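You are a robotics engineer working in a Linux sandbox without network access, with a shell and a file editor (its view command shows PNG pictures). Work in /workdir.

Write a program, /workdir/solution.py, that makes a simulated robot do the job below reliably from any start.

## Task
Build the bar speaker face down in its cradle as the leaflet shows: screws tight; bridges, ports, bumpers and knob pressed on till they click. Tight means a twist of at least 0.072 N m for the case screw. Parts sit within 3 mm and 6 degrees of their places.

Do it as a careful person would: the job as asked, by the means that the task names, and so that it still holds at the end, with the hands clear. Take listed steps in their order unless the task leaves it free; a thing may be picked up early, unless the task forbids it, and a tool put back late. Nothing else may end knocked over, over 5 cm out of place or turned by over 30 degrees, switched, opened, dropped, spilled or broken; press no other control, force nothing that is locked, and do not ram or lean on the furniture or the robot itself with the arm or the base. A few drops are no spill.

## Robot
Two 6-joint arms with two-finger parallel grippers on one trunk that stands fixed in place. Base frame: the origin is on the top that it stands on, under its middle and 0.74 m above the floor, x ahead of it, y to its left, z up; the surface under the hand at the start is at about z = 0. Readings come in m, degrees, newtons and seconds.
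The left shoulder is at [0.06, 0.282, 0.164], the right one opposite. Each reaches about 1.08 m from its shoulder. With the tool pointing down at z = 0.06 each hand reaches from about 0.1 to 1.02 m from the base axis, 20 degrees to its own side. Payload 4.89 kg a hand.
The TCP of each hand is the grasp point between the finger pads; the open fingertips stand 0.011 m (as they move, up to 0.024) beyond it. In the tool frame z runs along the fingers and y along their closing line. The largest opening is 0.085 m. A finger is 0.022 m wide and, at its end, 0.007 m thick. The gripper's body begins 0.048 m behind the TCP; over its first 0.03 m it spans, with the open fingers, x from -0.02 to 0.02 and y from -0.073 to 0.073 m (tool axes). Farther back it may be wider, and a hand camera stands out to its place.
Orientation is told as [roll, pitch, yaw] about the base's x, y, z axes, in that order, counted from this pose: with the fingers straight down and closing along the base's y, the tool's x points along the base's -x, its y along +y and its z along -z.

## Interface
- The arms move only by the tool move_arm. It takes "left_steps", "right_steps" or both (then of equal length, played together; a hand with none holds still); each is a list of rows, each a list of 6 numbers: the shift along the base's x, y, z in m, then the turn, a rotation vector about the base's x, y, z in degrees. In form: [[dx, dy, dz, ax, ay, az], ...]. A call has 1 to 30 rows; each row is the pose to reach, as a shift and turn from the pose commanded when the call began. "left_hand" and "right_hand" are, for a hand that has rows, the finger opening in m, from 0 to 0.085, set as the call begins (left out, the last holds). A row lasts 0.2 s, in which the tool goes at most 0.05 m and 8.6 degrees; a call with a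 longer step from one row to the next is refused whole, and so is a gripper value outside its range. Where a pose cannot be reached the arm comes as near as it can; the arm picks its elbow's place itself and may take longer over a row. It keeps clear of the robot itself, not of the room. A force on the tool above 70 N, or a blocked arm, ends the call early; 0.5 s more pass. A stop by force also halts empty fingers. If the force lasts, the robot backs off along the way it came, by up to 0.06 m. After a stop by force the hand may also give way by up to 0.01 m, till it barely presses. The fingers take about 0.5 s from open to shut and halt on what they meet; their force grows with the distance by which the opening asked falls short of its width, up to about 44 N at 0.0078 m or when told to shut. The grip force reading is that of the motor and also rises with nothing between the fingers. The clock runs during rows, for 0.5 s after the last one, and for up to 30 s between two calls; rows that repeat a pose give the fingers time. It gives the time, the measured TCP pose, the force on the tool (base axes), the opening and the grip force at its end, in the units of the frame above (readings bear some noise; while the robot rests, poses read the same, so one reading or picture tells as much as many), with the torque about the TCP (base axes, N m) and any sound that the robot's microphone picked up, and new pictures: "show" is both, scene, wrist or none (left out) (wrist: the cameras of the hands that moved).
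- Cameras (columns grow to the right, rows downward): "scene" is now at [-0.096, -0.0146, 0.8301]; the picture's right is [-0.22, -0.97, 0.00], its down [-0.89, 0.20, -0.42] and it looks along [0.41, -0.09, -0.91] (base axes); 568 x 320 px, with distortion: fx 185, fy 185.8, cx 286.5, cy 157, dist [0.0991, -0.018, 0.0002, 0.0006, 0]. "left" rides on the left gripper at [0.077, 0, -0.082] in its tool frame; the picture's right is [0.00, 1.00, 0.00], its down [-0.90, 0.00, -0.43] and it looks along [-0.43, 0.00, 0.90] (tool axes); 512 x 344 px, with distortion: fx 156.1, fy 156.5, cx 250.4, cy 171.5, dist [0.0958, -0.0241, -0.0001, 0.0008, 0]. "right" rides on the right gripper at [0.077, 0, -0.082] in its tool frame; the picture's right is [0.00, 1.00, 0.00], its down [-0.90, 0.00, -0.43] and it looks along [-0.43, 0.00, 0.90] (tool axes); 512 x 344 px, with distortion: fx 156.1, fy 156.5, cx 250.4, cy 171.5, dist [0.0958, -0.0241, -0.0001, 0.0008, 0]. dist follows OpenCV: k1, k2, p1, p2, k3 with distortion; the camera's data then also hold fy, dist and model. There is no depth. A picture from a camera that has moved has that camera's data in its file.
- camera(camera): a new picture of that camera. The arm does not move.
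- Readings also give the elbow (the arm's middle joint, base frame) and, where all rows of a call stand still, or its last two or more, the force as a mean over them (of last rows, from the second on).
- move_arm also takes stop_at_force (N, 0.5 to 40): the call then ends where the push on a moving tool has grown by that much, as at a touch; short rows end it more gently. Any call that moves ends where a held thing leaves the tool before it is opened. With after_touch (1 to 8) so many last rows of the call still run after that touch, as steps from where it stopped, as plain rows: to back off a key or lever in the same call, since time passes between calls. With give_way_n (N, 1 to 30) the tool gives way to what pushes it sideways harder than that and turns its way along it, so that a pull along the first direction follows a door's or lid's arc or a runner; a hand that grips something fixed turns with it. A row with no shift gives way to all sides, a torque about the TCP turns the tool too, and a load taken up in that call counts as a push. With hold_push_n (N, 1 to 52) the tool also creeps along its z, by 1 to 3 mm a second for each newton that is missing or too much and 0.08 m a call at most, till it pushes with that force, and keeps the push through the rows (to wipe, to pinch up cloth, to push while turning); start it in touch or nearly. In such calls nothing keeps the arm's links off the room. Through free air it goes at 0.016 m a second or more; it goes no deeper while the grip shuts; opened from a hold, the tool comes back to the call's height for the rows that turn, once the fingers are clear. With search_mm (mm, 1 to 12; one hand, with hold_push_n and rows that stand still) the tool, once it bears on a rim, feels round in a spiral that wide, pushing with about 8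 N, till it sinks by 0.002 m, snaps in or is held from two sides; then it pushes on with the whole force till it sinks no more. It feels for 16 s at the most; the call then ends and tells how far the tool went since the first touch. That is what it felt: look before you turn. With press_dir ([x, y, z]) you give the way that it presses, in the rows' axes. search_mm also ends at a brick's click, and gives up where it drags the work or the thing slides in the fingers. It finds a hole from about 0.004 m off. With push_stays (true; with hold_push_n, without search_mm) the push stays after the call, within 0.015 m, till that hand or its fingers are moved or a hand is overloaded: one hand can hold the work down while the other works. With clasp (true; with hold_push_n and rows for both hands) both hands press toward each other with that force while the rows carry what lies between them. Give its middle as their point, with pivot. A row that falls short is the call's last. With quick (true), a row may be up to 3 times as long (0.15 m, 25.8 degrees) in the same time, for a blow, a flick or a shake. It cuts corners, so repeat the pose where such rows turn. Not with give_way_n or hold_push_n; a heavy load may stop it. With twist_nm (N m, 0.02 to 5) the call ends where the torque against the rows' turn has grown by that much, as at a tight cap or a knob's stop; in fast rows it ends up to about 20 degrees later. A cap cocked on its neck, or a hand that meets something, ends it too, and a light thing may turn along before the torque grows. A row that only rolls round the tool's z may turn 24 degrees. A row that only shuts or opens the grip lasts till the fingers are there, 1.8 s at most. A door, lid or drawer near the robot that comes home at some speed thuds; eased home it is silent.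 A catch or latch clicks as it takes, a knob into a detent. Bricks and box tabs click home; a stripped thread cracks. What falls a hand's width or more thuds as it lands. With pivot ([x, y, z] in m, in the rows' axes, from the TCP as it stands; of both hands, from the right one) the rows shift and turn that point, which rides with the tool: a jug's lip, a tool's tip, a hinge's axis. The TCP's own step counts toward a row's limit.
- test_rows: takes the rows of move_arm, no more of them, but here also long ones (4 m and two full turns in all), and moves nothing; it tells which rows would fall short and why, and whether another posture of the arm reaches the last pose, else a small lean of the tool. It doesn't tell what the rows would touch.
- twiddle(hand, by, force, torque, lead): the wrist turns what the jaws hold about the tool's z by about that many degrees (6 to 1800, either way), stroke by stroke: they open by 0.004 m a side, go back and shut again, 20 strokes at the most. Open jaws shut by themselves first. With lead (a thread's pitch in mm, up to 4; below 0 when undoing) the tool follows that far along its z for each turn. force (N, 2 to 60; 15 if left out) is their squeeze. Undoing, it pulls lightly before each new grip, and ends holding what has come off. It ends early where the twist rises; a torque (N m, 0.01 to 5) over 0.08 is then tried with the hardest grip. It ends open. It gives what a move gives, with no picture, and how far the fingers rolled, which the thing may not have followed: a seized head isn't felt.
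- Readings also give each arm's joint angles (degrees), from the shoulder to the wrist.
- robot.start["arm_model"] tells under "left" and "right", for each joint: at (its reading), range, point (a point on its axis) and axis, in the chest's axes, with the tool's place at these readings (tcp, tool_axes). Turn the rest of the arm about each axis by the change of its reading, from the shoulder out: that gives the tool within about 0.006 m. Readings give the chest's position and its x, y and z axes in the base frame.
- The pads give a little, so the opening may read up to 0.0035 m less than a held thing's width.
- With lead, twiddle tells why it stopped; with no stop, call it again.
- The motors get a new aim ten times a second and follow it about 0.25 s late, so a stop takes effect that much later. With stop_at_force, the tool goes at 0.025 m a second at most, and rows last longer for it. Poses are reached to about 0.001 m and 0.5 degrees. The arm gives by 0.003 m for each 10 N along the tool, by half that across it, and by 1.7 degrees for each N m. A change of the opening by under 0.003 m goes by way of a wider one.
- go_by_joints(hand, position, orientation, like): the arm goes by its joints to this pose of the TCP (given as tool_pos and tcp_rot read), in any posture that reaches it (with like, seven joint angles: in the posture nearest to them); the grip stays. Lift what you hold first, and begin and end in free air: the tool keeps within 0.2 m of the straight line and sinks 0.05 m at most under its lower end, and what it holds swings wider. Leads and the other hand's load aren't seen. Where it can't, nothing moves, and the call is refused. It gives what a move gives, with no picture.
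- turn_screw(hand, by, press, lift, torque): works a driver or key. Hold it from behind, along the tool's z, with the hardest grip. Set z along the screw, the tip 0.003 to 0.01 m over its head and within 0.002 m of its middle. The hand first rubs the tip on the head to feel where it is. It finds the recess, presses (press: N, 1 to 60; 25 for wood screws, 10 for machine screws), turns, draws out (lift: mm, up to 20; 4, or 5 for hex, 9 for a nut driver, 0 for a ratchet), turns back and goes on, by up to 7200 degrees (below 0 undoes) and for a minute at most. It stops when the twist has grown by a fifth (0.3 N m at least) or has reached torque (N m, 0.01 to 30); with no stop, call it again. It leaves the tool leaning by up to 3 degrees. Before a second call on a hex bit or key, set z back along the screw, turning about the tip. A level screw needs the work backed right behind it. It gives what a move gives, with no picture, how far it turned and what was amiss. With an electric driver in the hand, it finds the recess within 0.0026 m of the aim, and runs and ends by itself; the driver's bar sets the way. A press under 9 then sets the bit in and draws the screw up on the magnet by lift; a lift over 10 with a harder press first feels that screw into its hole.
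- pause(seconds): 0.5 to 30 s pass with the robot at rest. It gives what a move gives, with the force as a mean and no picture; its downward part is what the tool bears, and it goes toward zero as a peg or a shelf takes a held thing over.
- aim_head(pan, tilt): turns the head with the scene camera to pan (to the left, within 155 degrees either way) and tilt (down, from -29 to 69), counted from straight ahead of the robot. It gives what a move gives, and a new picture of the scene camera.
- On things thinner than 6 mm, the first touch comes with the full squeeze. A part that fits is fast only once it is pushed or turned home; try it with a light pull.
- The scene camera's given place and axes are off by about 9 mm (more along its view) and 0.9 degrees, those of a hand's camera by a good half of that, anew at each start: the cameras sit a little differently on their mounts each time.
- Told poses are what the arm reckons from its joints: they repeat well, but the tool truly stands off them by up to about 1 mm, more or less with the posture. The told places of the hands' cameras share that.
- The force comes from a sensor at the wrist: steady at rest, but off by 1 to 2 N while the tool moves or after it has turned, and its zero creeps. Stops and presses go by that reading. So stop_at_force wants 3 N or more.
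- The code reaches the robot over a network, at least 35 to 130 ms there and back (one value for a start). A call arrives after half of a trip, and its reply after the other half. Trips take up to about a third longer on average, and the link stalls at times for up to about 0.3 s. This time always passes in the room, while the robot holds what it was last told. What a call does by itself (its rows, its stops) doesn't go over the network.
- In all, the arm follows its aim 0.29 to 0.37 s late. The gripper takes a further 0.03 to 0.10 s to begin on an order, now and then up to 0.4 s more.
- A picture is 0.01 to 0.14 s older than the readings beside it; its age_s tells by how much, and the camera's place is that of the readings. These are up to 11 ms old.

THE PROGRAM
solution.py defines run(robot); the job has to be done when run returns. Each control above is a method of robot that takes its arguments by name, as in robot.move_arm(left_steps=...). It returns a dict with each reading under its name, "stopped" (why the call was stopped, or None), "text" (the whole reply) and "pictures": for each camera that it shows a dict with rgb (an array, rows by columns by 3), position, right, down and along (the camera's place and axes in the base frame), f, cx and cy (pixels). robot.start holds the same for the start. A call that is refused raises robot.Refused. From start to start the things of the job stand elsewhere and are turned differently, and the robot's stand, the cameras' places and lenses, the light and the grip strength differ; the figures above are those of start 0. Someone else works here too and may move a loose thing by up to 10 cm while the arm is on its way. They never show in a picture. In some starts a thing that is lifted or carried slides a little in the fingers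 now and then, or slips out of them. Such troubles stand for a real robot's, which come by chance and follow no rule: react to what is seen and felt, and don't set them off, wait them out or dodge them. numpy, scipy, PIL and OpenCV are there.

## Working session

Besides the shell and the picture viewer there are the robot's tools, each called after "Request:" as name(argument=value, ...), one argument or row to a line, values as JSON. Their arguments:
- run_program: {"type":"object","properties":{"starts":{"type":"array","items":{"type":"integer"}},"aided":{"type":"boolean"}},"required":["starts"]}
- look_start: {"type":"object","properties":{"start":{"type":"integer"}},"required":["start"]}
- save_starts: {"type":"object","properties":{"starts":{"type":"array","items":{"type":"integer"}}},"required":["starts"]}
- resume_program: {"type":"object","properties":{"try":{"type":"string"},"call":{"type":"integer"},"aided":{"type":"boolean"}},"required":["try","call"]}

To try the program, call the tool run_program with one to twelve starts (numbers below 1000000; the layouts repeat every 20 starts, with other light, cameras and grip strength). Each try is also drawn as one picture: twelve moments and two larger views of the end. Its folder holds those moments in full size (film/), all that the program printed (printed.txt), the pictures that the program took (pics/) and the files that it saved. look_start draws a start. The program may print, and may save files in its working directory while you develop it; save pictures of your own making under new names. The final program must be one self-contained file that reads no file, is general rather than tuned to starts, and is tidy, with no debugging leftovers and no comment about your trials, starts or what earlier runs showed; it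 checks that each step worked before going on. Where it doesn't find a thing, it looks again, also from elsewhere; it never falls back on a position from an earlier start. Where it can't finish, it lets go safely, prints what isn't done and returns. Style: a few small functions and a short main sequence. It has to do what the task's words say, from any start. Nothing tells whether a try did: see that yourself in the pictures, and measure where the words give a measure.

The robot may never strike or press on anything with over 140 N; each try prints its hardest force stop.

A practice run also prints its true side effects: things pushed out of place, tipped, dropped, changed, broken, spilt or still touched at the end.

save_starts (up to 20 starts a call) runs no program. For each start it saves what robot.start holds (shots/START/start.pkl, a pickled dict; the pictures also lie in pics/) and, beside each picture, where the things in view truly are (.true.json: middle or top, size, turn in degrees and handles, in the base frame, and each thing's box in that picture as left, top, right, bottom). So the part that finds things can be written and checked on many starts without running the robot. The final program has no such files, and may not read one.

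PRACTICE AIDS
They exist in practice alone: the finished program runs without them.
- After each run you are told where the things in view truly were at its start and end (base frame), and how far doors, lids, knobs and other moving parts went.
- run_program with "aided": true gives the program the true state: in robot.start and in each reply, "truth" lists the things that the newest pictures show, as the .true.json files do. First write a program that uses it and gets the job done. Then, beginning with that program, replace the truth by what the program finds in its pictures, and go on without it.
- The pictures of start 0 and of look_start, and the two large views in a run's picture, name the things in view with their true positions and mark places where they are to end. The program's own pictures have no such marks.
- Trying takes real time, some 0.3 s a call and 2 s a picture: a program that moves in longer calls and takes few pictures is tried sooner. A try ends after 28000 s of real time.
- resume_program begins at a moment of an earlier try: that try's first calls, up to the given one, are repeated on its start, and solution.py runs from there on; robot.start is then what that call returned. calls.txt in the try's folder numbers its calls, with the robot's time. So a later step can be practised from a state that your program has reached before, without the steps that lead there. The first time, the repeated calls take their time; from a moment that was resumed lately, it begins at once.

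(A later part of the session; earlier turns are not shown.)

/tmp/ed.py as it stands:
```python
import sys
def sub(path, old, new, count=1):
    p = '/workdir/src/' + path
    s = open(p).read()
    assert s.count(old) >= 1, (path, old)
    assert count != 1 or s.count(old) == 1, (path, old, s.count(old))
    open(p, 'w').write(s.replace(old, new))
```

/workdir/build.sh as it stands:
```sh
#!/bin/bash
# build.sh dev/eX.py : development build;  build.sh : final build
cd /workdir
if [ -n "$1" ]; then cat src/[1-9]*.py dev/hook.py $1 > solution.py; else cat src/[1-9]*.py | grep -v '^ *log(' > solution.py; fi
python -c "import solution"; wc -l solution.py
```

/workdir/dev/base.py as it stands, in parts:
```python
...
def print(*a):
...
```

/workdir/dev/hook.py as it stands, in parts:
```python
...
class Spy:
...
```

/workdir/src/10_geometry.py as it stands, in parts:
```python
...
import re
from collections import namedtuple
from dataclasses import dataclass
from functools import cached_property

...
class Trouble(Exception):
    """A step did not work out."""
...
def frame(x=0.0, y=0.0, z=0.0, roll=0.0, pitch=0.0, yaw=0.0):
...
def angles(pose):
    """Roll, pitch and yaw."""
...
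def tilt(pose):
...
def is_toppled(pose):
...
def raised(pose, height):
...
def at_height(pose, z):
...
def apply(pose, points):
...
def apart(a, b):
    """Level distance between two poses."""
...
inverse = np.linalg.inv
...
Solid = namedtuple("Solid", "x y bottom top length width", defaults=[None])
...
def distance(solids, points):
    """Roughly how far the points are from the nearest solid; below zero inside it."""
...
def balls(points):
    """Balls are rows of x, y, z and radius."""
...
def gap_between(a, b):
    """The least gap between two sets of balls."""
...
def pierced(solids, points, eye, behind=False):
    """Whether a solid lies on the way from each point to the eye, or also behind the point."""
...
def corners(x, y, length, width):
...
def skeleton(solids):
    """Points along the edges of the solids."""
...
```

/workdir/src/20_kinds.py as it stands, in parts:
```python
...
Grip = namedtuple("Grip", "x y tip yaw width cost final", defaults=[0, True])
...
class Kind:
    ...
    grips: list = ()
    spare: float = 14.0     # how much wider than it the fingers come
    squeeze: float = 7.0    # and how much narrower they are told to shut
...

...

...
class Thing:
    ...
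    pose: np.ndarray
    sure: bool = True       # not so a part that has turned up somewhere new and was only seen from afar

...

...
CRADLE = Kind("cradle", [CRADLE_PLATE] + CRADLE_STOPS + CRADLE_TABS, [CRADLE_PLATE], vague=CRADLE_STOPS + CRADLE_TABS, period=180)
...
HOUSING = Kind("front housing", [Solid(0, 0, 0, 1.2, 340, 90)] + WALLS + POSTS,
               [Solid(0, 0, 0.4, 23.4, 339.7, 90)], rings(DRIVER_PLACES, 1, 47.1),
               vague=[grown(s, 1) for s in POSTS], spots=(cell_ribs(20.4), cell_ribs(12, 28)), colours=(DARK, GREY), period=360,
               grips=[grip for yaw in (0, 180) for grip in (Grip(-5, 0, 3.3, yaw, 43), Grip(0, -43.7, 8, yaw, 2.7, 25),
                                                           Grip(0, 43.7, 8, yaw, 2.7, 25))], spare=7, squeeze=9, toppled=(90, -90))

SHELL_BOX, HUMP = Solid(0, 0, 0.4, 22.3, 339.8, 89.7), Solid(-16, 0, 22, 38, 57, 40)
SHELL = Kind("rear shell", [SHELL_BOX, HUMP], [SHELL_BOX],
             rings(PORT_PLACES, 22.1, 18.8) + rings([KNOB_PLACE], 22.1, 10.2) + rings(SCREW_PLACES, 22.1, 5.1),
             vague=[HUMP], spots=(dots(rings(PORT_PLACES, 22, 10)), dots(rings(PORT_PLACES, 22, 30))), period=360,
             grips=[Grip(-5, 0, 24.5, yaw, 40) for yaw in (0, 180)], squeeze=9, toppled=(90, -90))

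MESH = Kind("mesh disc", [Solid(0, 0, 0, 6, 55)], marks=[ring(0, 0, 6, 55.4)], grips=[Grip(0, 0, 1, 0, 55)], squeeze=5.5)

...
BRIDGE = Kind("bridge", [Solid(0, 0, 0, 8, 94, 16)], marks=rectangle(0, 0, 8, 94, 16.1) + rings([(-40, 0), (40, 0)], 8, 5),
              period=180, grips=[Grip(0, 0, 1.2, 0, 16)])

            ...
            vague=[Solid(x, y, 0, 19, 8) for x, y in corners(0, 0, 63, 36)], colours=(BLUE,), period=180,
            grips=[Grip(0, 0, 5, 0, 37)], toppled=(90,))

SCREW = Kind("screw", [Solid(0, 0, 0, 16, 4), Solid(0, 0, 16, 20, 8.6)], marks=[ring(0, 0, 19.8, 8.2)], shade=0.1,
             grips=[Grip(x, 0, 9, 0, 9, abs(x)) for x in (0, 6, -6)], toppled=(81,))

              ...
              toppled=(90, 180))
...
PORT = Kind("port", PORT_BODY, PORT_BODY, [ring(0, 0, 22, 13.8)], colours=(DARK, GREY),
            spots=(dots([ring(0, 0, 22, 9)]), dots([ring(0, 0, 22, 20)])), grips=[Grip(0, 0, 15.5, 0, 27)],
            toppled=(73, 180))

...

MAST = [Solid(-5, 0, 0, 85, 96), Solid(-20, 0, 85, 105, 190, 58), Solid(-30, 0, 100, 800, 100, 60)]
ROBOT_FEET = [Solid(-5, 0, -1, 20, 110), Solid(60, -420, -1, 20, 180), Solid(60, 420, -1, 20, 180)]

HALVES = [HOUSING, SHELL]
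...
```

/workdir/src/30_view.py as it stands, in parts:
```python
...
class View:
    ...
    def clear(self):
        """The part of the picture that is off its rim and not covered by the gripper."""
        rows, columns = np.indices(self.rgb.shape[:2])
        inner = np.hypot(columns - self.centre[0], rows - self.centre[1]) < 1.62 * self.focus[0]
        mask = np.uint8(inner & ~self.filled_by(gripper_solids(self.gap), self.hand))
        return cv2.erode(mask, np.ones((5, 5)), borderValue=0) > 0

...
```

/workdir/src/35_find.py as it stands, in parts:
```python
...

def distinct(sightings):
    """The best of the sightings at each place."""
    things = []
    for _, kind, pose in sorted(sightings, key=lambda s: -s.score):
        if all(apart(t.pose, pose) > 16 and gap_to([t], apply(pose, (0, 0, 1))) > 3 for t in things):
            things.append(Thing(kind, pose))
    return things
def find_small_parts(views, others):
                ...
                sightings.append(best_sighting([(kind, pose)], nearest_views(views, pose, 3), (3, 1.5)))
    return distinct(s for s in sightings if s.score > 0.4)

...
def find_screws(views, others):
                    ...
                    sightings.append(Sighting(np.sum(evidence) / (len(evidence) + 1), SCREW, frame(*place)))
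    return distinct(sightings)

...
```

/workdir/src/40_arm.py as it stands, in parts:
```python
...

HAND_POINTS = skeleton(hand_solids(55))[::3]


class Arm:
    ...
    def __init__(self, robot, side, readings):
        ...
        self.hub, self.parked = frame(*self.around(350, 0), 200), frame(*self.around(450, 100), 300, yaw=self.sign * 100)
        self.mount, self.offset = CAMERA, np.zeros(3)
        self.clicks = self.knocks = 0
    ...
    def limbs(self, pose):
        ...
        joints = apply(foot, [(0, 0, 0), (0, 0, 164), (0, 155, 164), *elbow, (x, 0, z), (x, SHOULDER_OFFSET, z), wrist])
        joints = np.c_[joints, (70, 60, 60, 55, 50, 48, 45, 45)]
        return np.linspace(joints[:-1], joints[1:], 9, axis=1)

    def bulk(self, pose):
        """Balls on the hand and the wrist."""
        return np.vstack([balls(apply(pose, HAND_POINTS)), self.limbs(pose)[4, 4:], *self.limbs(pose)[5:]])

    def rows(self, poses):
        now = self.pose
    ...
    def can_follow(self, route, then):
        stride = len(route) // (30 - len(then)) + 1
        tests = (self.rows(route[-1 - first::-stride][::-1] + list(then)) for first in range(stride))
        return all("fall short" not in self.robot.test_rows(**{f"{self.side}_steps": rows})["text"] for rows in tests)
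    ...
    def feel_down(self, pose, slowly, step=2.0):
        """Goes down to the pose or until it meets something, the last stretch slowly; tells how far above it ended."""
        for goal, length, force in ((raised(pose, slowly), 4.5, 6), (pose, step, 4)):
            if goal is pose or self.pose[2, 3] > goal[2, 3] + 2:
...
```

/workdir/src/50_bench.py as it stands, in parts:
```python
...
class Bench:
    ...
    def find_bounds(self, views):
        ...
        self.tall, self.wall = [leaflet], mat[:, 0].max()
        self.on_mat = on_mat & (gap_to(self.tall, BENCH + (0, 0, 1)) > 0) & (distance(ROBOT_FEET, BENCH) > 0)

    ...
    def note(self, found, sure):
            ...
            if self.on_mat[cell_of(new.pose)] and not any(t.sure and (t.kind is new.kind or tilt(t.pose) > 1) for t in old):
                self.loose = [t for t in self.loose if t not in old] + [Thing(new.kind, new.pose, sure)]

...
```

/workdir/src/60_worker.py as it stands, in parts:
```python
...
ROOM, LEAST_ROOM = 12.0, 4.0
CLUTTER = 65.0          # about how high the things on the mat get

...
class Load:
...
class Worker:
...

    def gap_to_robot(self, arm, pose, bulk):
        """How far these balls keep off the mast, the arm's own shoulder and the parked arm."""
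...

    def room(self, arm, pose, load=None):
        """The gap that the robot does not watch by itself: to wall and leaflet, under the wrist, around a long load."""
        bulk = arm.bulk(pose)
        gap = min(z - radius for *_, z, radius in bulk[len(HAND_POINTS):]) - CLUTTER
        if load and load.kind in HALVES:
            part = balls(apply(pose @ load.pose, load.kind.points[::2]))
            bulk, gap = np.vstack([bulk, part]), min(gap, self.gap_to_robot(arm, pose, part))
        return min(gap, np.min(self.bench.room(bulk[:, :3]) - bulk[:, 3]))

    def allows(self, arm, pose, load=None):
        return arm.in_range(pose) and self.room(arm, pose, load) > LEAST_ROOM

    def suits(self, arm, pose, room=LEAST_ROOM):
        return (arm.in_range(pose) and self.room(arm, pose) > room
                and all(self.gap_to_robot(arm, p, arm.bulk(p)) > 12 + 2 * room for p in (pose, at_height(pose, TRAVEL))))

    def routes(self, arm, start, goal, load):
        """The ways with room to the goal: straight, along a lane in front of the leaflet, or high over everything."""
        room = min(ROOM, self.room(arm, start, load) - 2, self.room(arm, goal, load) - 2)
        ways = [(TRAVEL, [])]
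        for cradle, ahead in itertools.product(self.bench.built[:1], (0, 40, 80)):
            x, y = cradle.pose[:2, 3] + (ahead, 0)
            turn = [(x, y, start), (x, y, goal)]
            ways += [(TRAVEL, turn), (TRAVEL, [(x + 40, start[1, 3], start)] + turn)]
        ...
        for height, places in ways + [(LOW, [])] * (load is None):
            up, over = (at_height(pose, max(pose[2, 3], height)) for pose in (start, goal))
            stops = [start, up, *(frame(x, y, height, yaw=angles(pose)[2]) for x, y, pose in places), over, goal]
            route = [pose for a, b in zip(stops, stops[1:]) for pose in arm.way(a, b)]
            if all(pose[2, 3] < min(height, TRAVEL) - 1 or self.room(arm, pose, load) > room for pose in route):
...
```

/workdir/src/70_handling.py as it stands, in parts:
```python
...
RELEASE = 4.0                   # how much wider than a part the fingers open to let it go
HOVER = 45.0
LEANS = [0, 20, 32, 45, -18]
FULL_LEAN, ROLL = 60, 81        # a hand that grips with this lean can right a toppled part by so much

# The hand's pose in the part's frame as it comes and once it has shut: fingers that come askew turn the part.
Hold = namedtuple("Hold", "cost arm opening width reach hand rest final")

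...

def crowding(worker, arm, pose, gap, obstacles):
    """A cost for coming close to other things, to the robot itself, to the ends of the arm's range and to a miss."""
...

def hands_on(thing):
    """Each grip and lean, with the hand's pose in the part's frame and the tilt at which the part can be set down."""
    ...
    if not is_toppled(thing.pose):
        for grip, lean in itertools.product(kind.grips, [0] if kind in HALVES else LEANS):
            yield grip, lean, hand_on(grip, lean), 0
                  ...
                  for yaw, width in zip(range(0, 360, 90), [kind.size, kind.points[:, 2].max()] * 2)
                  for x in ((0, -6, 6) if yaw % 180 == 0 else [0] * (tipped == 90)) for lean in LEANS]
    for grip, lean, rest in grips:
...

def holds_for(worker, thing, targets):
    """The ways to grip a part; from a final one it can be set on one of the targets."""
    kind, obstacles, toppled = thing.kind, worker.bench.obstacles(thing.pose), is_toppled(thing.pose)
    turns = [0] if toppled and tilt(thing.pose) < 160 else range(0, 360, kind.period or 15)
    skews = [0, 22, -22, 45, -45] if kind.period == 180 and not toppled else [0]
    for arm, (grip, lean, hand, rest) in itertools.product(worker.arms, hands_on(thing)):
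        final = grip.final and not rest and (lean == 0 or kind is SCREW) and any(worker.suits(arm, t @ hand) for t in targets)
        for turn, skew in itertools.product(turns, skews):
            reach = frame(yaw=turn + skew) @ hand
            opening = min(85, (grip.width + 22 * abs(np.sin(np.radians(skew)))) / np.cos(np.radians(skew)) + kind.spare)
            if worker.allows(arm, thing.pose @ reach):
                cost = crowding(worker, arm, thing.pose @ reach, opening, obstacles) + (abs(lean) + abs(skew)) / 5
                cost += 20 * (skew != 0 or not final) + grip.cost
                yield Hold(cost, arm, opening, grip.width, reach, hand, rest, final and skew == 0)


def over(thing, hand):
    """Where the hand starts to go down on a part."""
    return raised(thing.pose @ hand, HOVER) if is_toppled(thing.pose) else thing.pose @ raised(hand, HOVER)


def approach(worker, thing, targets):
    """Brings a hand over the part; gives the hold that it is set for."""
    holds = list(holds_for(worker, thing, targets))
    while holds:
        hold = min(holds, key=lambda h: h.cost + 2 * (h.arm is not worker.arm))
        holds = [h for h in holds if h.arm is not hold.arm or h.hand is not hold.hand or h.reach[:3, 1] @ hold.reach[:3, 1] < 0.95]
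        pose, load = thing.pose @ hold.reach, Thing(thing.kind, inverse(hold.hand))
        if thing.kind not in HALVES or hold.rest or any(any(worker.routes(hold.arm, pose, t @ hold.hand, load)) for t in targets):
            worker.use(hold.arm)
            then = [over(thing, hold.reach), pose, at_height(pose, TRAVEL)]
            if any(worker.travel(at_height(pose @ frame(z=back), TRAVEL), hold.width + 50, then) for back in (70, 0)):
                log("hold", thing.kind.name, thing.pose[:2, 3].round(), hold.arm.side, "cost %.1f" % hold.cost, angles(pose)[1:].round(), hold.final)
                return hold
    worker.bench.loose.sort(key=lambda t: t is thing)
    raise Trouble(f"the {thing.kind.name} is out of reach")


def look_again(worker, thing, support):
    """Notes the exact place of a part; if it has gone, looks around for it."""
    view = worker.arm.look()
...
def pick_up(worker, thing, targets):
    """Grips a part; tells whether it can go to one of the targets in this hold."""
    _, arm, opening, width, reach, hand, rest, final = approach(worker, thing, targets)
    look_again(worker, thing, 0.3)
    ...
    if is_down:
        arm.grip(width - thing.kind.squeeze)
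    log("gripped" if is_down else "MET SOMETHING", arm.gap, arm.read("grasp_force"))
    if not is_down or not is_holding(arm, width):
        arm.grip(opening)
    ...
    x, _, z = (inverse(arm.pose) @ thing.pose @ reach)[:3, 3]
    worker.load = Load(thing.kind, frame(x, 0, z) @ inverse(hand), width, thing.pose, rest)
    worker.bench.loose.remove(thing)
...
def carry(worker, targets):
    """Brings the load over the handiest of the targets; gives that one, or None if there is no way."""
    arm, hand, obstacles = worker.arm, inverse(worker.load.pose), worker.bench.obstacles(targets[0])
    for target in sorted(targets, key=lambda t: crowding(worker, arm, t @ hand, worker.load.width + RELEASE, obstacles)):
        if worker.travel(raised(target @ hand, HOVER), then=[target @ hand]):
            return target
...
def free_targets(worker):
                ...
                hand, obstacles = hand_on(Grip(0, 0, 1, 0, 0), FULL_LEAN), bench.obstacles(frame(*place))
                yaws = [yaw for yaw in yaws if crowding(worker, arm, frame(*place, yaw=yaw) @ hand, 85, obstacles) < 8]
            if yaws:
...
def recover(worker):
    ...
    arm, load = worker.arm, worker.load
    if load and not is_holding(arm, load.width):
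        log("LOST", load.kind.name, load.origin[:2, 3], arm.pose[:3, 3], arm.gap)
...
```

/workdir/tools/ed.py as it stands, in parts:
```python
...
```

```bash
cd /workdir/tools; grep -n "gap_to_robot\|HAND_POINTS\|ROBOT_FEET\|\.room(\|suits(\|allows(\|\.bulk(" ../src/*.py | cut -c1-170; cat > p.py <<'EOF'
from ed import sub
sub('10_geometry.py', 'from functools import cached_property', 'from functools import cache, cached_property')
sub('20_kinds.py', '''MAST = [Solid(-5, 0, 0, 85, 96), Solid(-20, 0, 85, 105, 190, 58), Solid(-30, 0, 100, 800, 100, 60)]
ROBOT_FEET = [Solid(-5, 0, -1, 20, 110), Solid(60, -420, -1, 20, 180), Solid(60, 420, -1, 20, 180)]
''', '''MAST = [Solid(-3, 0, 0, 85, 96), Solid(-20, 0, 85, 105, 190, 58), Solid(-30, 0, 100, 800, 100, 60)]
STAND = MAST + [Solid(60, y, 0, 100, 152) for y in (-420, 420)]
COLLARS = [Solid(60, y, 35, 75, 216) for y in (-420, 420)]      # around the arms' feet; parts can lie under them
''')
sub('20_kinds.py', '''    spare: float = 14.0 ''', '''    leans: tuple = (0, 20, 32, 45, 60, -18)     # of a hand that grips it
    spare: float = 14.0 ''')
sub('20_kinds.py', '''Grip(0, 43.7, 8, yaw, 2.7, 25))], spare=7, squeeze=9, toppled=(90, -90))''', '''Grip(0, 43.7, 8, yaw, 2.7, 25))],
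               leans=(0,), spare=7, squeeze=9, toppled=(90, -90))''')
sub('20_kinds.py', '''for yaw in (0, 180)], squeeze=9,''', '''for yaw in (0, 180)], leans=(0,), squeeze=9,''')
sub('20_kinds.py', ''' grips=[Grip(0, 0, 1, 0, 55)], squeeze=5.5)''', '''
            grips=[Grip(0, 0, 1, 0, 55)], leans=(0, 20, 32, 45, -18), squeeze=5.5)''')
sub('20_kinds.py', '''grips=[Grip(0, 0, 1.2, 0, 16)])''', '''grips=[Grip(x, 0, 1.2, 0, 16, x / 4, x == 0) for x in (0, 26)])''')
sub('20_kinds.py', '''grips=[Grip(0, 0, 5, 0, 37)], toppled''', '''grips=[Grip(0, 0, 5, 0, 37), Grip(12, 0, 3, 0, 37, 6, False), Grip(0, 0, 3, 90, 65, 6, False)], toppled''')
sub('20_kinds.py', '''for x in (0, 6, -6)], toppled''', '''for x in (0, 6, -6)] + [Grip(4, 0, 2, 0, 9, 10, False)], toppled''')
sub('20_kinds.py', ''' grips=[Grip(0, 0, 15.5, 0, 27)],
            toppled=(73, 180))''', '''
            grips=[Grip(0, 0, 15.5, 0, 27), Grip(2, 0, 3, 0, 27, 10, False)], toppled=(73, 180))''')
sub('30_view.py', '''off its rim and not covered by the gripper."""
        rows, columns = np.indices(self.rgb.shape[:2])
        inner = np.hypot(columns - self.centre[0], rows - self.centre[1]) < 1.62 * self.focus[0]
        mask = np.uint8(inner & ~self.filled_by(gripper_solids(self.gap), self.hand))
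''', '''off its rim and covered by neither the gripper nor the robot's stand."""
        pixels = np.moveaxis(np.indices(self.rgb.shape[:2])[::-1], 0, -1)
        coarse = pixels[1::3, 1::3]
        stand = pierced(STAND, self.on_level(coarse, 0), self.eye).reshape(coarse.shape[:2])
        inner = np.linalg.norm(pixels - self.centre, axis=-1) < 1.62 * self.focus[0]
        inner &= cv2.resize(np.uint8(stand), inner.shape[::-1]) == 0
        mask = np.uint8(inner & ~self.filled_by(gripper_solids(self.gap), self.hand))
''')
sub('50_bench.py', '(distance(ROBOT_FEET, BENCH) > 0)', '(distance(STAND, BENCH + (0, 0, 1)) > 10)')
sub('40_arm.py', '''HAND_POINTS = skeleton(hand_solids(55))[::3]
''', '''@cache
def hand_points(gap):
    points = skeleton(hand_solids(gap))
    return np.vstack([points[points[:, 2] < 20], points[points[:, 2] > 20][::3]])


def is_under_collar(hand):
    return tilt(hand) > 40 and distance(COLLARS, hand[:3, 3]) < 45


def above(hand, height):
    """Straight up from a pose of the hand, or from under a collar back along the fingers."""
    return hand @ frame(z=1.5 * height) if is_under_collar(hand) else raised(hand, height)
''')
sub('40_arm.py', '(70, 60, 60, 55, 50, 48, 45, 45)', '(76, 86, 76, 55, 50, 48, 45, 45)')
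sub('40_arm.py', '''    def bulk(self, pose):
        """Balls on the hand and the wrist."""
        return np.vstack([balls(apply(pose, HAND_POINTS)), self.limbs(pose)[4, 4:], *self.limbs(pose)[5:]])

''', '')
sub('40_arm.py', '''        stride = len(route) // (30 - len(then)) + 1
''', '''        route = [pose for pose in route[:-1] if apart(pose, self.pose) > 1] + route[-1:]
        stride = len(route) // (30 - len(then)) + 1
''')
sub('40_arm.py', '((raised(pose, slowly), 4.5, 6)', '((above(pose, slowly), 4.5, 6)')
sub('40_arm.py', '''        self.mount, self.offset''', '''        self.parked_limbs = self.limbs(self.parked)[:5]
        self.mount, self.offset''')
s = open('../src/60_worker.py').read()
a, b = s.index('    def gap_to_robot'), s.index('        ways = [(TRAVEL, [])]')
s = s[:a] + '''    def room(self, arm, pose, load=None):
        """How far the hand, its wrist and its load keep off the wall, the leaflet and the rest of the robot."""
        limbs, other = arm.limbs(pose), self.arms[arm is self.arms[0]]
        wrist = np.vstack([limbs[4, 4:], *limbs[5:]])
        points = np.vstack([hand_points(round(load.width)), apply(load.pose, load.kind.points[::3])]) if load else hand_points(85)
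        bulk = np.vstack([wrist, balls(apply(pose, points))])
        fixed = np.minimum(self.bench.room(bulk[:, :3]), distance(STAND + COLLARS, bulk[:, :3])) - bulk[:, 3]
        return min(fixed.min(), np.min(wrist[:, 2] - wrist[:, 3]) - CLUTTER,
                   gap_between(bulk, np.vstack([*limbs[:3], *other.parked_limbs])))

    def allows(self, arm, pose, load=None, room=LEAST_ROOM):
        return arm.in_range(pose) and self.room(arm, pose, load) > room

    def suits(self, arm, pose, load=None, room=ROOM):
        """Whether there is room at this pose and on the way up from it."""
        way_up = [above(pose, height) for height in (0, 15, HOVER)] + [at_height(above(pose, HOVER), TRAVEL)]
        return all(self.allows(arm, p, load, room) for p in way_up)

    def routes(self, arm, start, goal, load):
        """The ways with room to the goal: straight, along a lane in front of the leaflet, or high over everything."""
        out = above(start, HOVER) if is_under_collar(start) else start
        room = min(ROOM, *(self.room(arm, at_height(p, max(p[2, 3], LOW)), load) - 2 for p in (out, goal)))
''' + s[b:]
open('../src/60_worker.py', 'w').write(s)
sub('60_worker.py', '''for pose in (start, goal))
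            stops = [start, up, *''', '''for pose in (out, goal))
            stops = [start, out, up, *''')
sub('60_worker.py', '''zip(stops, stops[1:]) for pose in arm.way(a, b)]''', '''zip(stops, stops[1:]) if a is not b for pose in arm.way(a, b)]''')
sub('70_handling.py', 'LEANS = [0, 20, 32, 45, -18]\n', '')
sub('70_handling.py', '[0] if kind in HALVES else LEANS', 'kind.leans')
sub('70_handling.py', 'for lean in LEANS]', 'for lean in kind.leans]')
EOF
python p.py
```

```text
../src/20_kinds.py:144:ROBOT_FEET = [Solid(-5, 0, -1, 20, 110), Solid(60, -420, -1, 20, 180), Solid(60, 420, -1, 20, 180)]
../src/40_arm.py:19:HAND_POINTS = skeleton(hand_solids(55))[::3]
../src/40_arm.py:77:        return np.vstack([balls(apply(pose, HAND_POINTS)), self.limbs(pose)[4, 4:], *self.limbs(pose)[5:]])
../src/50_bench.py:22:        self.on_mat = on_mat & (gap_to(self.tall, BENCH + (0, 0, 1)) > 0) & (distance(ROBOT_FEET, BENCH) > 0)
../src/60_worker.py:37:    def gap_to_robot(self, arm, pose, bulk):
../src/60_worker.py:44:        bulk = arm.bulk(pose)
../src/60_worker.py:45:        gap = min(z - radius for *_, z, radius in bulk[len(HAND_POINTS):]) - CLUTTER
../src/60_worker.py:48:            bulk, gap = np.vstack([bulk, part]), min(gap, self.gap_to_robot(arm, pose, part))
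../src/60_worker.py:49:        return min(gap, np.min(self.bench.room(bulk[:, :3]) - bulk[:, 3]))
../src/60_worker.py:51:    def allows(self, arm, pose, load=None):
../src/60_worker.py:52:        return arm.in_range(pose) and self.room(arm, pose, load) > LEAST_ROOM
../src/60_worker.py:54:    def suits(self, arm, pose, room=LEAST_ROOM):
../src/60_worker.py:55:        return (arm.in_range(pose) and self.room(arm, pose) > room
../src/60_worker.py:56:                and all(self.gap_to_robot(arm, p, arm.bulk(p)) > 12 + 2 * room for p in (pose, at_height(pose, TRAVEL))))
../src/60_worker.py:60:        room = min(ROOM, self.room(arm, start, load) - 2, self.room(arm, goal, load) - 2)
../src/60_worker.py:71:            if all(pose[2, 3] < min(height, TRAVEL) - 1 or self.room(arm, pose, load) > room for pose in route):
../src/60_worker.py:77:        if all(self.allows(arm, pose, self.load) for pose in [goal, *then]):
../src/60_worker.py:95:        return [self.arm.look() for pose in poses if self.room(self.arm, pose) > ROOM and self.travel(pose, 85)]
../src/60_worker.py:150:                if abs(right) < 0.8 * depth and -0.7 * depth < down < 0.05 * depth and self.suits(arm, pose, ROOM):
../src/70_handling.py:22:    cramp = 35 - min(35, worker.room(arm, pose) + 10, *(worker.gap_to_robot(arm, p, arm.bulk(p)) for p in (pose, raised(pose, 70))))
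../src/70_handling.py:57:        final = grip.final and not rest and (lean == 0 or kind is SCREW) and any(worker.suits(arm, t @ hand) for t in targets)
../src/70_handling.py:61:            if worker.allows(arm, thing.pose @ reach):
../src/80_build.py:134:        if all(worker.suits(arm, pose) for pose in arc):
```

```bash
cd /workdir/tools; cat > p.py <<'EOF'
from ed import sub
sub('60_worker.py', '''    def allows(self, arm, pose, load=None, room=LEAST_ROOM):
        return arm.in_range(pose) and self.room(arm, pose, load) > room

    def suits(self, arm, pose, load=None, room=ROOM):
        """Whether there is room at this pose and on the way up from it."""
        way_up = [above(pose, height) for height in (0, 15, HOVER)] + [at_height(above(pose, HOVER), TRAVEL)]
        return all(self.allows(arm, p, load, room) for p in way_up)
''', '''    def room_over(self, arm, pose, load=None):
        """The least room at this pose and on the way up from it; none if it is out of the arm's range."""
        if not arm.in_range(pose):
            return 0.0
        way_up = pose, above(pose, 20), above(pose, HOVER), at_height(above(pose, HOVER), TRAVEL)
        return min(self.room(arm, p, load) for p in way_up)
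''')
sub('60_worker.py', 'all(self.allows(arm, pose, self.load) for pose', 'all(arm.in_range(pose) and self.room(arm, pose, self.load) > LEAST_ROOM for pose')
sub('60_worker.py', '''        if all(arm.in_range(pose) and self.room(arm, pose, self.load) > LEAST_ROOM for pose in [goal, *then]):''',
'''        if arm.in_range(goal) and self.room(arm, goal, self.load) > LEAST_ROOM:''')
sub('60_worker.py', 'and self.suits(arm, pose, ROOM):', 'and self.room_over(arm, pose) > ROOM:')
sub('60_worker.py', 'CLUTTER = 65.0 ', 'HOVER = 45.0\nCLUTTER = 65.0 ')
sub('70_handling.py', 'HOVER = 45.0\n', '')
sub('80_build.py', 'all(worker.suits(arm, pose) for pose in arc)', 'all(worker.room_over(arm, pose) > ROOM for pose in arc)')
s = open('../src/70_handling.py').read()
a, b = s.index('def crowding'), s.index('def hands_on')
s = s[:a] + '''def crowding(worker, arm, pose, load, obstacles):
    """A cost for coming close to other things, to the robot itself, to the ends of the arm's range and to a miss."""
    room, gap = worker.room_over(arm, pose, load), load.width if load else 85
    if room < LEAST_ROOM:
        return np.inf
    clearance = distance(hand_solids(gap), apply(inverse(pose), obstacles)).min(initial=99)
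    grounded = apply(pose, [(*corner, -fingertip(gap)) for corner in corners(0, 0, 22, gap + 14)])[:, 2].min() < 0
    strain = abs(arm.twist(pose)) / 90 + np.linalg.norm(arm.span(pose)) / 150
    misses = sum(apart(pose, miss) < 20 and pose[:3, 1] @ miss[:3, 1] > 0.9 for miss in worker.misses)
    return 2 * max(0, 5 - clearance) + 50 * (clearance < 1 or grounded) + max(0, 25 - room) ** 2 / 40 + strain + 25 * misses


''' + s[b:]
a, b = s.index('def holds_for'), s.index('def look_again')
s = s[:a] + '''def holds_for(worker, thing, targets):
    """The ways to grip a part, wherever it lies; from a final one it can be set on one of the targets."""
    kind, toppled = thing.kind, is_toppled(thing.pose)
    turns = [0] if toppled and tilt(thing.pose) < 160 else range(0, 360, kind.period or 15)
    skews = [0, 22, -22, 45, -45] if kind.period == 180 and not toppled else [0]
    for arm, (grip, lean, hand, rest) in itertools.product(worker.arms, hands_on(thing)):
        load = Load(kind, inverse(hand), grip.width, thing.pose, rest)
        final = (grip.final and not rest and (lean == 0 or kind is SCREW)
                 and any(worker.room_over(arm, target @ hand, load) > ROOM for target in targets))
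        for turn, skew in itertools.product(turns, skews):
            opening = (grip.width + 22 * abs(np.sin(np.radians(skew)))) / np.cos(np.radians(skew)) + kind.spare
            if opening < 90:
                cost = grip.cost + (abs(lean) + abs(skew)) / 5 + 20 * (skew != 0 or not final) + 2 * (arm is not worker.arm)
                yield Hold(cost, arm, min(85, opening), frame(yaw=turn + skew) @ hand, load, final and skew == 0)


def best_first(worker, thing, holds):
    """The holds for which there is room, by their own cost and that of their crowding."""
    obstacles, weighed = worker.bench.obstacles(thing.pose), []
    for hold in sorted(holds, key=lambda h: h.cost):
        while weighed and weighed[0].cost < hold.cost:
            yield weighed.pop(0)
        coming = replace(hold.load, pose=inverse(hold.reach), width=hold.opening)
        cost = hold.cost + crowding(worker, hold.arm, thing.pose @ hold.reach, coming, obstacles)
        if cost < np.inf:
            weighed = sorted(weighed + [hold._replace(cost=cost)], key=lambda h: h.cost)
    yield from weighed


def over(thing, hand):
    """Where the hand starts to go down on a part."""
    return thing.pose @ raised(hand, HOVER) if 3 < tilt(thing.pose) < 55 else above(thing.pose @ hand, HOVER)


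def approach(worker, thing, targets):
    """Brings a hand over the part; gives the hold that it is set for."""
    for hold in best_first(worker, thing, holds_for(worker, thing, targets)):
        pose, load = thing.pose @ hold.reach, hold.load
        onward = (route for target in targets for route in worker.routes(hold.arm, pose, target @ inverse(load.pose), load))
        if thing.kind not in HALVES or load.rest or any(onward):
            worker.use(hold.arm)
            then = [over(thing, hold.reach), pose, at_height(above(pose, HOVER), TRAVEL)]
            if any(worker.travel(at_height(pose @ frame(z=back), TRAVEL), load.width + 50, then) for back in (70, 0)):
                log("hold", thing.kind.name, thing.pose[:2, 3].round(), hold.arm.side, "cost %.1f" % hold.cost, angles(pose)[1:].round(), hold.final)
                return hold
    worker.bench.loose.sort(key=lambda t: t is thing)
    raise Trouble(f"the {thing.kind.name} is out of reach")


''' + s[b:]
open('../src/70_handling.py', 'w').write(s)
sub('70_handling.py', '''# The hand's pose in the part's frame as it comes and once it has shut: fingers that come askew turn the part.
Hold = namedtuple("Hold", "cost arm opening width reach hand rest final")''', '''# How the hand comes, in the part's frame, and its load once it has shut: fingers that come askew turn the part.
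Hold = namedtuple("Hold", "cost arm opening reach load final")''')
sub('70_handling.py', '''    _, arm, opening, width, reach, hand, rest, final = approach''', '''    _, arm, opening, reach, load, final = approach''')
sub('70_handling.py', 'arm.grip(width - thing.kind.squeeze)', 'arm.grip(load.width - thing.kind.squeeze)')
sub('70_handling.py', 'not is_holding(arm, width):', 'not is_holding(arm, load.width):')
sub('70_handling.py', 'worker.load = Load(thing.kind, frame(x, 0, z) @ inverse(hand), width, thing.pose, rest)', 'worker.load = replace(load, pose=frame(x, 0, z) @ load.pose)')
sub('70_handling.py', '''    arm, hand, obstacles = worker.arm, inverse(worker.load.pose), worker.bench.obstacles(targets[0])
    for target in sorted(targets, key=lambda t: crowding(worker, arm, t @ hand, worker.load.width + RELEASE, obstacles)):
        if worker.travel(''', '''    hand, obstacles = inverse(worker.load.pose), worker.bench.obstacles(targets[0])
    released = replace(worker.load, width=worker.load.width + RELEASE)
    costs = [crowding(worker, worker.arm, target @ hand, released, obstacles) for target in targets]
    for cost, target in sorted(zip(costs, targets), key=lambda pair: pair[0]):
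        if cost < np.inf and worker.travel(''')
sub('70_handling.py', '@ hand, 85, obstacles) < 8', '@ hand, None, obstacles) < 8')
sub('10_geometry.py', 'import dataclass', 'import dataclass, replace')
EOF
python p.py; cat > t10.py <<'EOF'
from d import *
for r in sys.argv[1:]:
    w = mock(r); b = w.bench; print('##', r)
    for t in b.loose: t.sure = True
    H = b.built[0].pose @ frame(z=12); hosts = {CRADLE: b.built[0].pose, HOUSING: H, SHELL: H @ frame(z=23.4)}
    print(sorted(__import__('collections').Counter(t.kind.name[:4] for t in b.loose).items()))
    for t in b.loose:
        seat = next(s for s in STEPS if s.kind is t.kind)
        step = 45 if seat.kind in (SCREW, BUMPER, PORT, KNOB) else seat.kind.period or 180
        targets = [hosts[seat.host] @ frame(*seat.place, seat.z, yaw=yaw) for yaw in range(0, 360, step)]
        t0 = time.time(); h = next(best_first(w, t, holds_for(w, t, targets)), None)
        if h is None: print(t.kind.name, t.pose[:2, 3], 'NONE'); continue
        p = t.pose @ h.reach; room = w.room_over(h.arm, p, replace(h.load, pose=inverse(h.reach), width=h.opening))
        if h.cost > 30 or room < 20 or t.kind is HOUSING: print(t.kind.name, t.pose[:2, 3].round(), h.arm.side, '%.1f' % h.cost, angles(p)[1:].round(), h.final, 'room %.0f' % room, '%.1fs' % (time.time() - t0))
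EOF
python t10.py 030_start13{0,1,5,6} > /tmp/a.txt & python t10.py 030_start13{7,8,9,3}; wait; cat /tmp/a.txt
```

```text
## 030_start137
[('brid', 2), ('bump', 2), ('cell', 1), ('driv', 2), ('fron', 1), ('knob', 1), ('mesh', 2), ('port', 2), ('rear', 1), ('scre', 5), ('soun', 1)]
front housing [444.  29.] left 8.5 [ -0. -92.] True room 29 0.1s
port [152. 503.] left 40.7 [60. 43.] False room 9 0.3s
bridge [506. 274.] left 11.1 [-0. 26.] True room 7 0.0s
mesh disc [191. 427.] left 33.8 [45.  8.] False room 15 0.2s
cell pack [138. 298.] left 41.3 [ 45. -84.] False room 13 0.4s
## 030_start138
[('brid', 2), ('bump', 2), ('cell', 1), ('driv', 2), ('fron', 1), ('knob', 1), ('mesh', 2), ('port', 2), ('rear', 1), ('scre', 5), ('soun', 1)]
front housing [436. -88.] left 8.9 [ -0. -91.] True room 32 0.1s
port [141. 316.] left 36.1 [ 45. -58.] False room 11 0.6s
## 030_start139
[('brid', 2), ('bump', 1), ('cell', 1), ('driv', 3), ('fron', 1), ('knob', 1), ('mesh', 2), ('port', 2), ('rear', 1), ('scre', 4), ('soun', 1)]
front housing [427.  61.] left 8.3 [ -0. -88.] True room 29 0.1s
driver [191. 483.] left 36.4 [32.  6.] False room 7 0.2s
mesh disc [239. 374.] left 27.4 [ 20. -32.] False room 18 0.2s
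## 030_start133
[('brid', 2), ('bump', 2), ('cell', 1), ('driv', 3), ('fron', 1), ('knob', 1), ('mesh', 2), ('port', 2), ('rear', 1), ('scre', 4), ('soun', 1)]
front housing [440. -30.] left 8.7 [ -0. -90.] True room 38 0.1s
port [65. 88.] left 6.3 [ -0. -86.] True room 13 0.1s
bumper [576. 229.] left 7.5 [ -0. -88.] True room 14 0.1s
screw [ 176. -365.] right 20.0 [45. 30.] True room 9 1.2s
## 030_start130
[('brid', 2), ('bump', 1), ('cell', 1), ('driv', 2), ('fron', 1), ('knob', 1), ('mesh', 2), ('port', 2), ('rear', 1), ('scre', 4), ('soun', 1)]
front housing [418.  13.] left 8.4 [ -0. -92.] True room 47 0.1s
## 030_start131
[('brid', 1), ('bump', 2), ('cell', 1), ('driv', 3), ('fron', 1), ('knob', 1), ('mesh', 2), ('port', 2), ('rear', 1), ('scre', 3), ('soun', 1)]
front housing [449.   7.] left 8.6 [ -0. -91.] True room 29 0.1s
rear shell [ 318. -283.] right 5.2 [-0.  1.] True room 18 0.0s
driver [110. 189.] right 7.2 [-0. 73.] True room 18 0.1s
bridge [552. 294.] left 5.0 [ -0. -64.] True room 19 0.0s
screw [ 90. -78.] right 5.7 [ -0. 105.] True room 19 0.5s
## 030_start135
[('brid', 2), ('bump', 2), ('cell', 1), ('driv', 2), ('fron', 1), ('knob', 1), ('mesh', 2), ('port', 2), ('rear', 1), ('scre', 5), ('soun', 1)]
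front housing [447.  -6.] left 8.9 [ -0. -89.] True room 21 0.1s
rear shell [ 370. -320.] right 4.8 [-0. -0.] True room 20 0.0s
driver [118. 303.] left 36.4 [ 45. -68.] False room 11 0.5s
mesh disc [220. 337.] right 10.4 [ -0. 118.] True room 15 0.1s
knob [193. 472.] left 31.7 [45. 24.] False room 22 0.2s
screw [ 181. -322.] left 14.1 [ -18. -165.] True room 12 1.1s
## 030_start136
[('brid', 2), ('bump', 2), ('cell', 1), ('driv', 2), ('fron', 1), ('knob', 1), ('mesh', 2), ('port', 1), ('rear', 1), ('scre', 8), ('soun', 1)]
front housing [445.   3.] left 8.6 [ -0. -88.] True room 26 0.1s
bumper [155. 497.] left 37.7 [45. 44.] False room 9 0.2s
screw [ 187. -462.] right 17.2 [ 45. -15.] True room 13 0.6s
screw [ 125. -304.] left 15.5 [  -0. -120.] True room 5 1.2s
screw [ 112.73 -501.5 ] NONE
screw [ 128. -494.] right 123.2 [ 60. -45.] False room 4 0.8s
screw [ 154.42 -435.2 ] NONE
screw [ 197. -425.] right 56.1 [ 60. -45.] False room 13 1.3s
```

```bash
cd /workdir/tools; cat > t11.py <<'EOF'
"""first survey vs truth"""
from d import *
ims = []; names = []
for r in sys.argv[2:]:
    w = mock(r); T = {}
    for v in w.views:
        for t in v.truth:
            if 'centre' in t and -0.7 < t['centre'][1] < 0.8: T[t['name'], tuple((np.array(t['centre'][:2]) * 100).round())] = np.array(t['centre']) * 1000
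    fp = [t for t in w.bench.loose if not any(t.kind.name.split()[-1] == n.split()[-1] and np.linalg.norm(p[:2] - t.pose[:2, 3]) < 6 for (n, _), p in T.items())]
    fn = [(n, p) for (n, _), p in T.items() if any(k.name.split()[-1] == n.split()[-1] for k in SMALL_PARTS + HALVES + [SCREW]) and not any(t.kind.name.split()[-1] == n.split()[-1] and np.linalg.norm(p[:2] - t.pose[:2, 3]) < 6 for t in w.bench.loose)]
    print(r, 'FALSE', [(t.kind.name, *t.pose[:2, 3].astype(int).tolist()) for t in fp], 'MISSED', [(n, *p[:2].astype(int).tolist()) for n, p in fn])
    for n, p in [('F ' + t.kind.name, t.middle) for t in fp] + fn:
        for v in sorted(w.views, key=lambda v: np.linalg.norm(v.eye - p) + 500 * (not v.sees(p)))[:2]:
            v.rgb0 = v.rgb; v.rgb = v.rgb * np.where(v.clear[..., None], 1, (1, 0.6, 1))
            ims.append(draw(v, [], 2, (p, 30))); names.append(r[-3:] + n[-9:]); v.rgb = v.rgb0
pickle.dump((ims, names), open('/tmp/m%s.pk' % sys.argv[1], 'wb'))
EOF
python t11.py 0 030_start13{0,1,2,3,4} > /tmp/a.txt & python t11.py 1 030_start13{5,6,7,8,9}; wait; cat /tmp/a.txt; python -c "
from d import *
a,b=[pickle.load(open('/tmp/m%d.pk'%i,'rb')) for i in (0,1)]; mont(a[0]+b[0],10,'a',a[1]+b[1])"
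```

```text
030_start135 FALSE [('screw', 426, -480)] MISSED []
030_start136 FALSE [('screw', 112, -501), ('screw', 127, -493), ('screw', 154, -435), ('screw', 197, -425)] MISSED [('bass port', 13, 296)]
030_start137 FALSE [('screw', 33, -214)] MISSED []
030_start138 FALSE [('screw', 492, -500)] MISSED []
030_start139 FALSE [('driver', 364, -390)] MISSED [('rubber bumper', 45, 310)]
030_start130 FALSE [] MISSED [('rubber bumper', 60, 314)]
030_start131 FALSE [('driver', 330, -408)] MISSED [('driver bridge', 109, 311), ('case screw', 296, -174)]
030_start132 FALSE [] MISSED []
030_start133 FALSE [('driver', 359, -422)] MISSED []
030_start134 FALSE [('screw', 506, -317)] MISSED []
```

View /workdir/v/a.png

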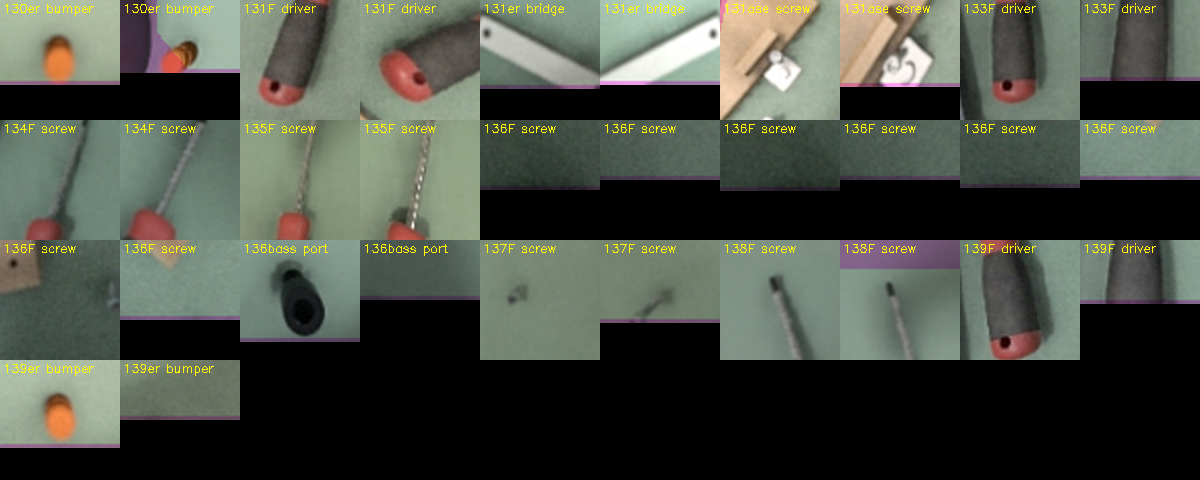

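```bash
cd /workdir/tools; cat > t12.py <<'EOF'
import d
from d import *
S = {}
d0 = d.distinct
def distinct(ss):
    ss = list(ss); out = d0(ss)
    for t in out: S[id(t.pose)] = next(s.score for s in ss if s.pose is t.pose)
    return out
d.distinct = distinct
for r in sys.argv[1:]:
    w = mock(r); T = {}
    for v in w.views:
        for t in v.truth:
            if 'centre' in t: T[t['name'], tuple((np.array(t['centre'][:2]) * 100).round())] = np.array(t['centre']) * 1000
    ok = lambda t: any(t.kind.name.split()[-1] == n.split()[-1] and np.linalg.norm(p[:2] - t.pose[:2, 3]) < 6 for (n, _), p in T.items())
    print(r[-3:], ' '.join('%s%s%.2f' % ('' if ok(t) else '!', t.kind.name[:2], S[id(t.pose)]) for t in w.bench.loose if t.kind in SMALL_PARTS and (S[id(t.pose)] < 0.8 or not ok(t))), '|', ' '.join('%s%.3f/%.2f' % ('' if ok(t) else '!', S[id(t.pose)], fit_level(SCREW, t.pose, nearest_views(w.views, t.pose, 3), (2, 1.5)).support) for t in w.bench.loose if t.kind is SCREW))
EOF
python t12.py 030_start13{0,1,2,3,4} 025_start10{0,1,3,4} > /tmp/a.txt & python t12.py 030_start13{5,6,7,8,9} 025_start10{6,7,8,9}; wait; cat /tmp/a.txt; cd ..; grep -h "seen screw" runs/030*/log.txt runs/025*/log.txt | awk '{print $NF}' | sort -n | head -8 | tr '\n' ' ';  grep -h "seen driver" runs/030*/log.txt runs/025*/log.txt | awk '{print $NF}' | sort -n | head -8 | tr '\n' ' '
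```

```text
135 kn0.72 | 0.073/0.94 0.068/0.93 0.065/0.98 0.062/0.82 !-0.000/0.35
136 ce0.75 | 0.069/0.78 0.054/0.77 0.050/0.57 0.044/0.63 !0.013/0.13 !0.012/0.14 !0.012/0.28 !0.011/0.15
137 me0.79 ce0.73 | 0.070/0.71 0.067/0.80 0.062/0.69 0.030/0.75 !0.016/0.20
138 me0.78 kn0.77 | 0.054/0.90 0.052/0.73 0.050/0.72 0.047/0.70 !0.010/0.16
139 ce0.69 kn0.65 !dr0.48 | 0.072/0.84 0.067/0.87 0.057/0.80 0.051/0.98
106 me0.79 | 0.066/0.87 0.062/0.85 0.055/0.81 0.049/0.93 !0.014/0.30 !0.014/0.36
107 me0.75 | 0.059/0.70 0.058/0.66 0.049/0.90 0.042/0.72 !0.014/0.29
108  | 0.063/0.75 0.061/0.67 0.059/0.67 0.057/0.85 !0.011/0.27
109 me0.80 br0.76 kn0.75 me0.69 | 0.064/0.95 0.064/0.81 0.061/0.97 0.058/0.70 !0.041/0.50 !0.009/0.21
130 ce0.65 | 0.066/0.83 0.055/0.80 0.052/0.64 0.049/0.77
131 me0.77 ce0.73 me0.73 kn0.72 !dr0.62 | 0.064/0.80 0.056/0.80 0.049/0.93
132 kn0.68 | 0.059/0.95 0.058/0.73 0.054/0.82 0.051/0.82
133 !dr0.60 | 0.072/0.97 0.065/0.79 0.056/0.66 0.050/0.79
134 me0.73 ce0.56 kn0.56 | 0.063/0.78 0.051/0.90 0.050/0.83 0.043/0.95 !0.019/0.36
100 kn0.78 br0.77 me0.76 | 0.060/0.62 0.056/0.87 0.055/0.57 0.052/0.73
101 me0.71 | 0.061/0.48 0.046/0.78 0.045/0.86 0.036/0.99
103 me0.78 me0.77 | 0.064/0.68 0.062/1.00 0.056/0.91 0.055/0.93 !0.011/0.20 !0.010/0.27 !0.006/0.12
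104  | 0.061/0.68 0.058/0.78 0.055/0.75 0.053/0.82 !0.010/0.22
0.46 0.55 0.59 0.65 0.65 0.68 0.70 0.70 0.80 0.82 0.82 0.83 0.83 0.83 0.83 0.84 
```

```bash
cd /workdir/tools; cat > p.py <<'EOF'
from ed import sub
sub('35_find.py', '''def distinct(sightings):
    """The best of the sightings at each place."""
    things = []
    for _, kind, pose in''', '''def distinct(sightings, sure_score):
    """The best of the sightings at each place."""
    things = []
    for score, kind, pose in''')
sub('35_find.py', 'things.append(Thing(kind, pose))', 'things.append(Thing(kind, pose, score > sure_score))')
sub('35_find.py', 'distinct(s for s in sightings if s.score > 0.4)', 'distinct([s for s in sightings if s.score > 0.4], 0.7)')
sub('35_find.py', 'return distinct(sightings)', 'return distinct(sightings, 0.025)')
sub('50_bench.py', 'Thing(new.kind, new.pose, sure)', 'Thing(new.kind, new.pose, sure and new.sure)')
sub('20_kinds.py', '# not so a part that has turned up somewhere new and was only seen from afar', '# not so a part that was only seen from afar, and dimly or at a new place')
EOF
python p.py; cd ..; cat > dev/e26.py <<'EOF'

def run(robot):
    try:
        worker = Worker(Spy(robot)); worker.get_ready(); b = worker.bench
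        b.take_in(worker.survey(CLOSER_SURVEY[:5]))
        for t in [t for t in b.loose if distance(STAND, t.middle) < 62]:
            try:
                log('===== near', t.kind.name, t.middle, t.sure)
                if not t.sure:
                    if not worker.look_for(t.kind, [], t.middle, 10): continue
                    t = b.loose[0]
                pick_up(worker, t, []); set_aside(worker)
            except Trouble as e: log('TROUBLE', e); recover(worker)
        worker.use(None)
    except Exception: log('CRASH', traceback.format_exc())
EOF
./build.sh dev/e26.py
```

```text
1744 solution.py
```

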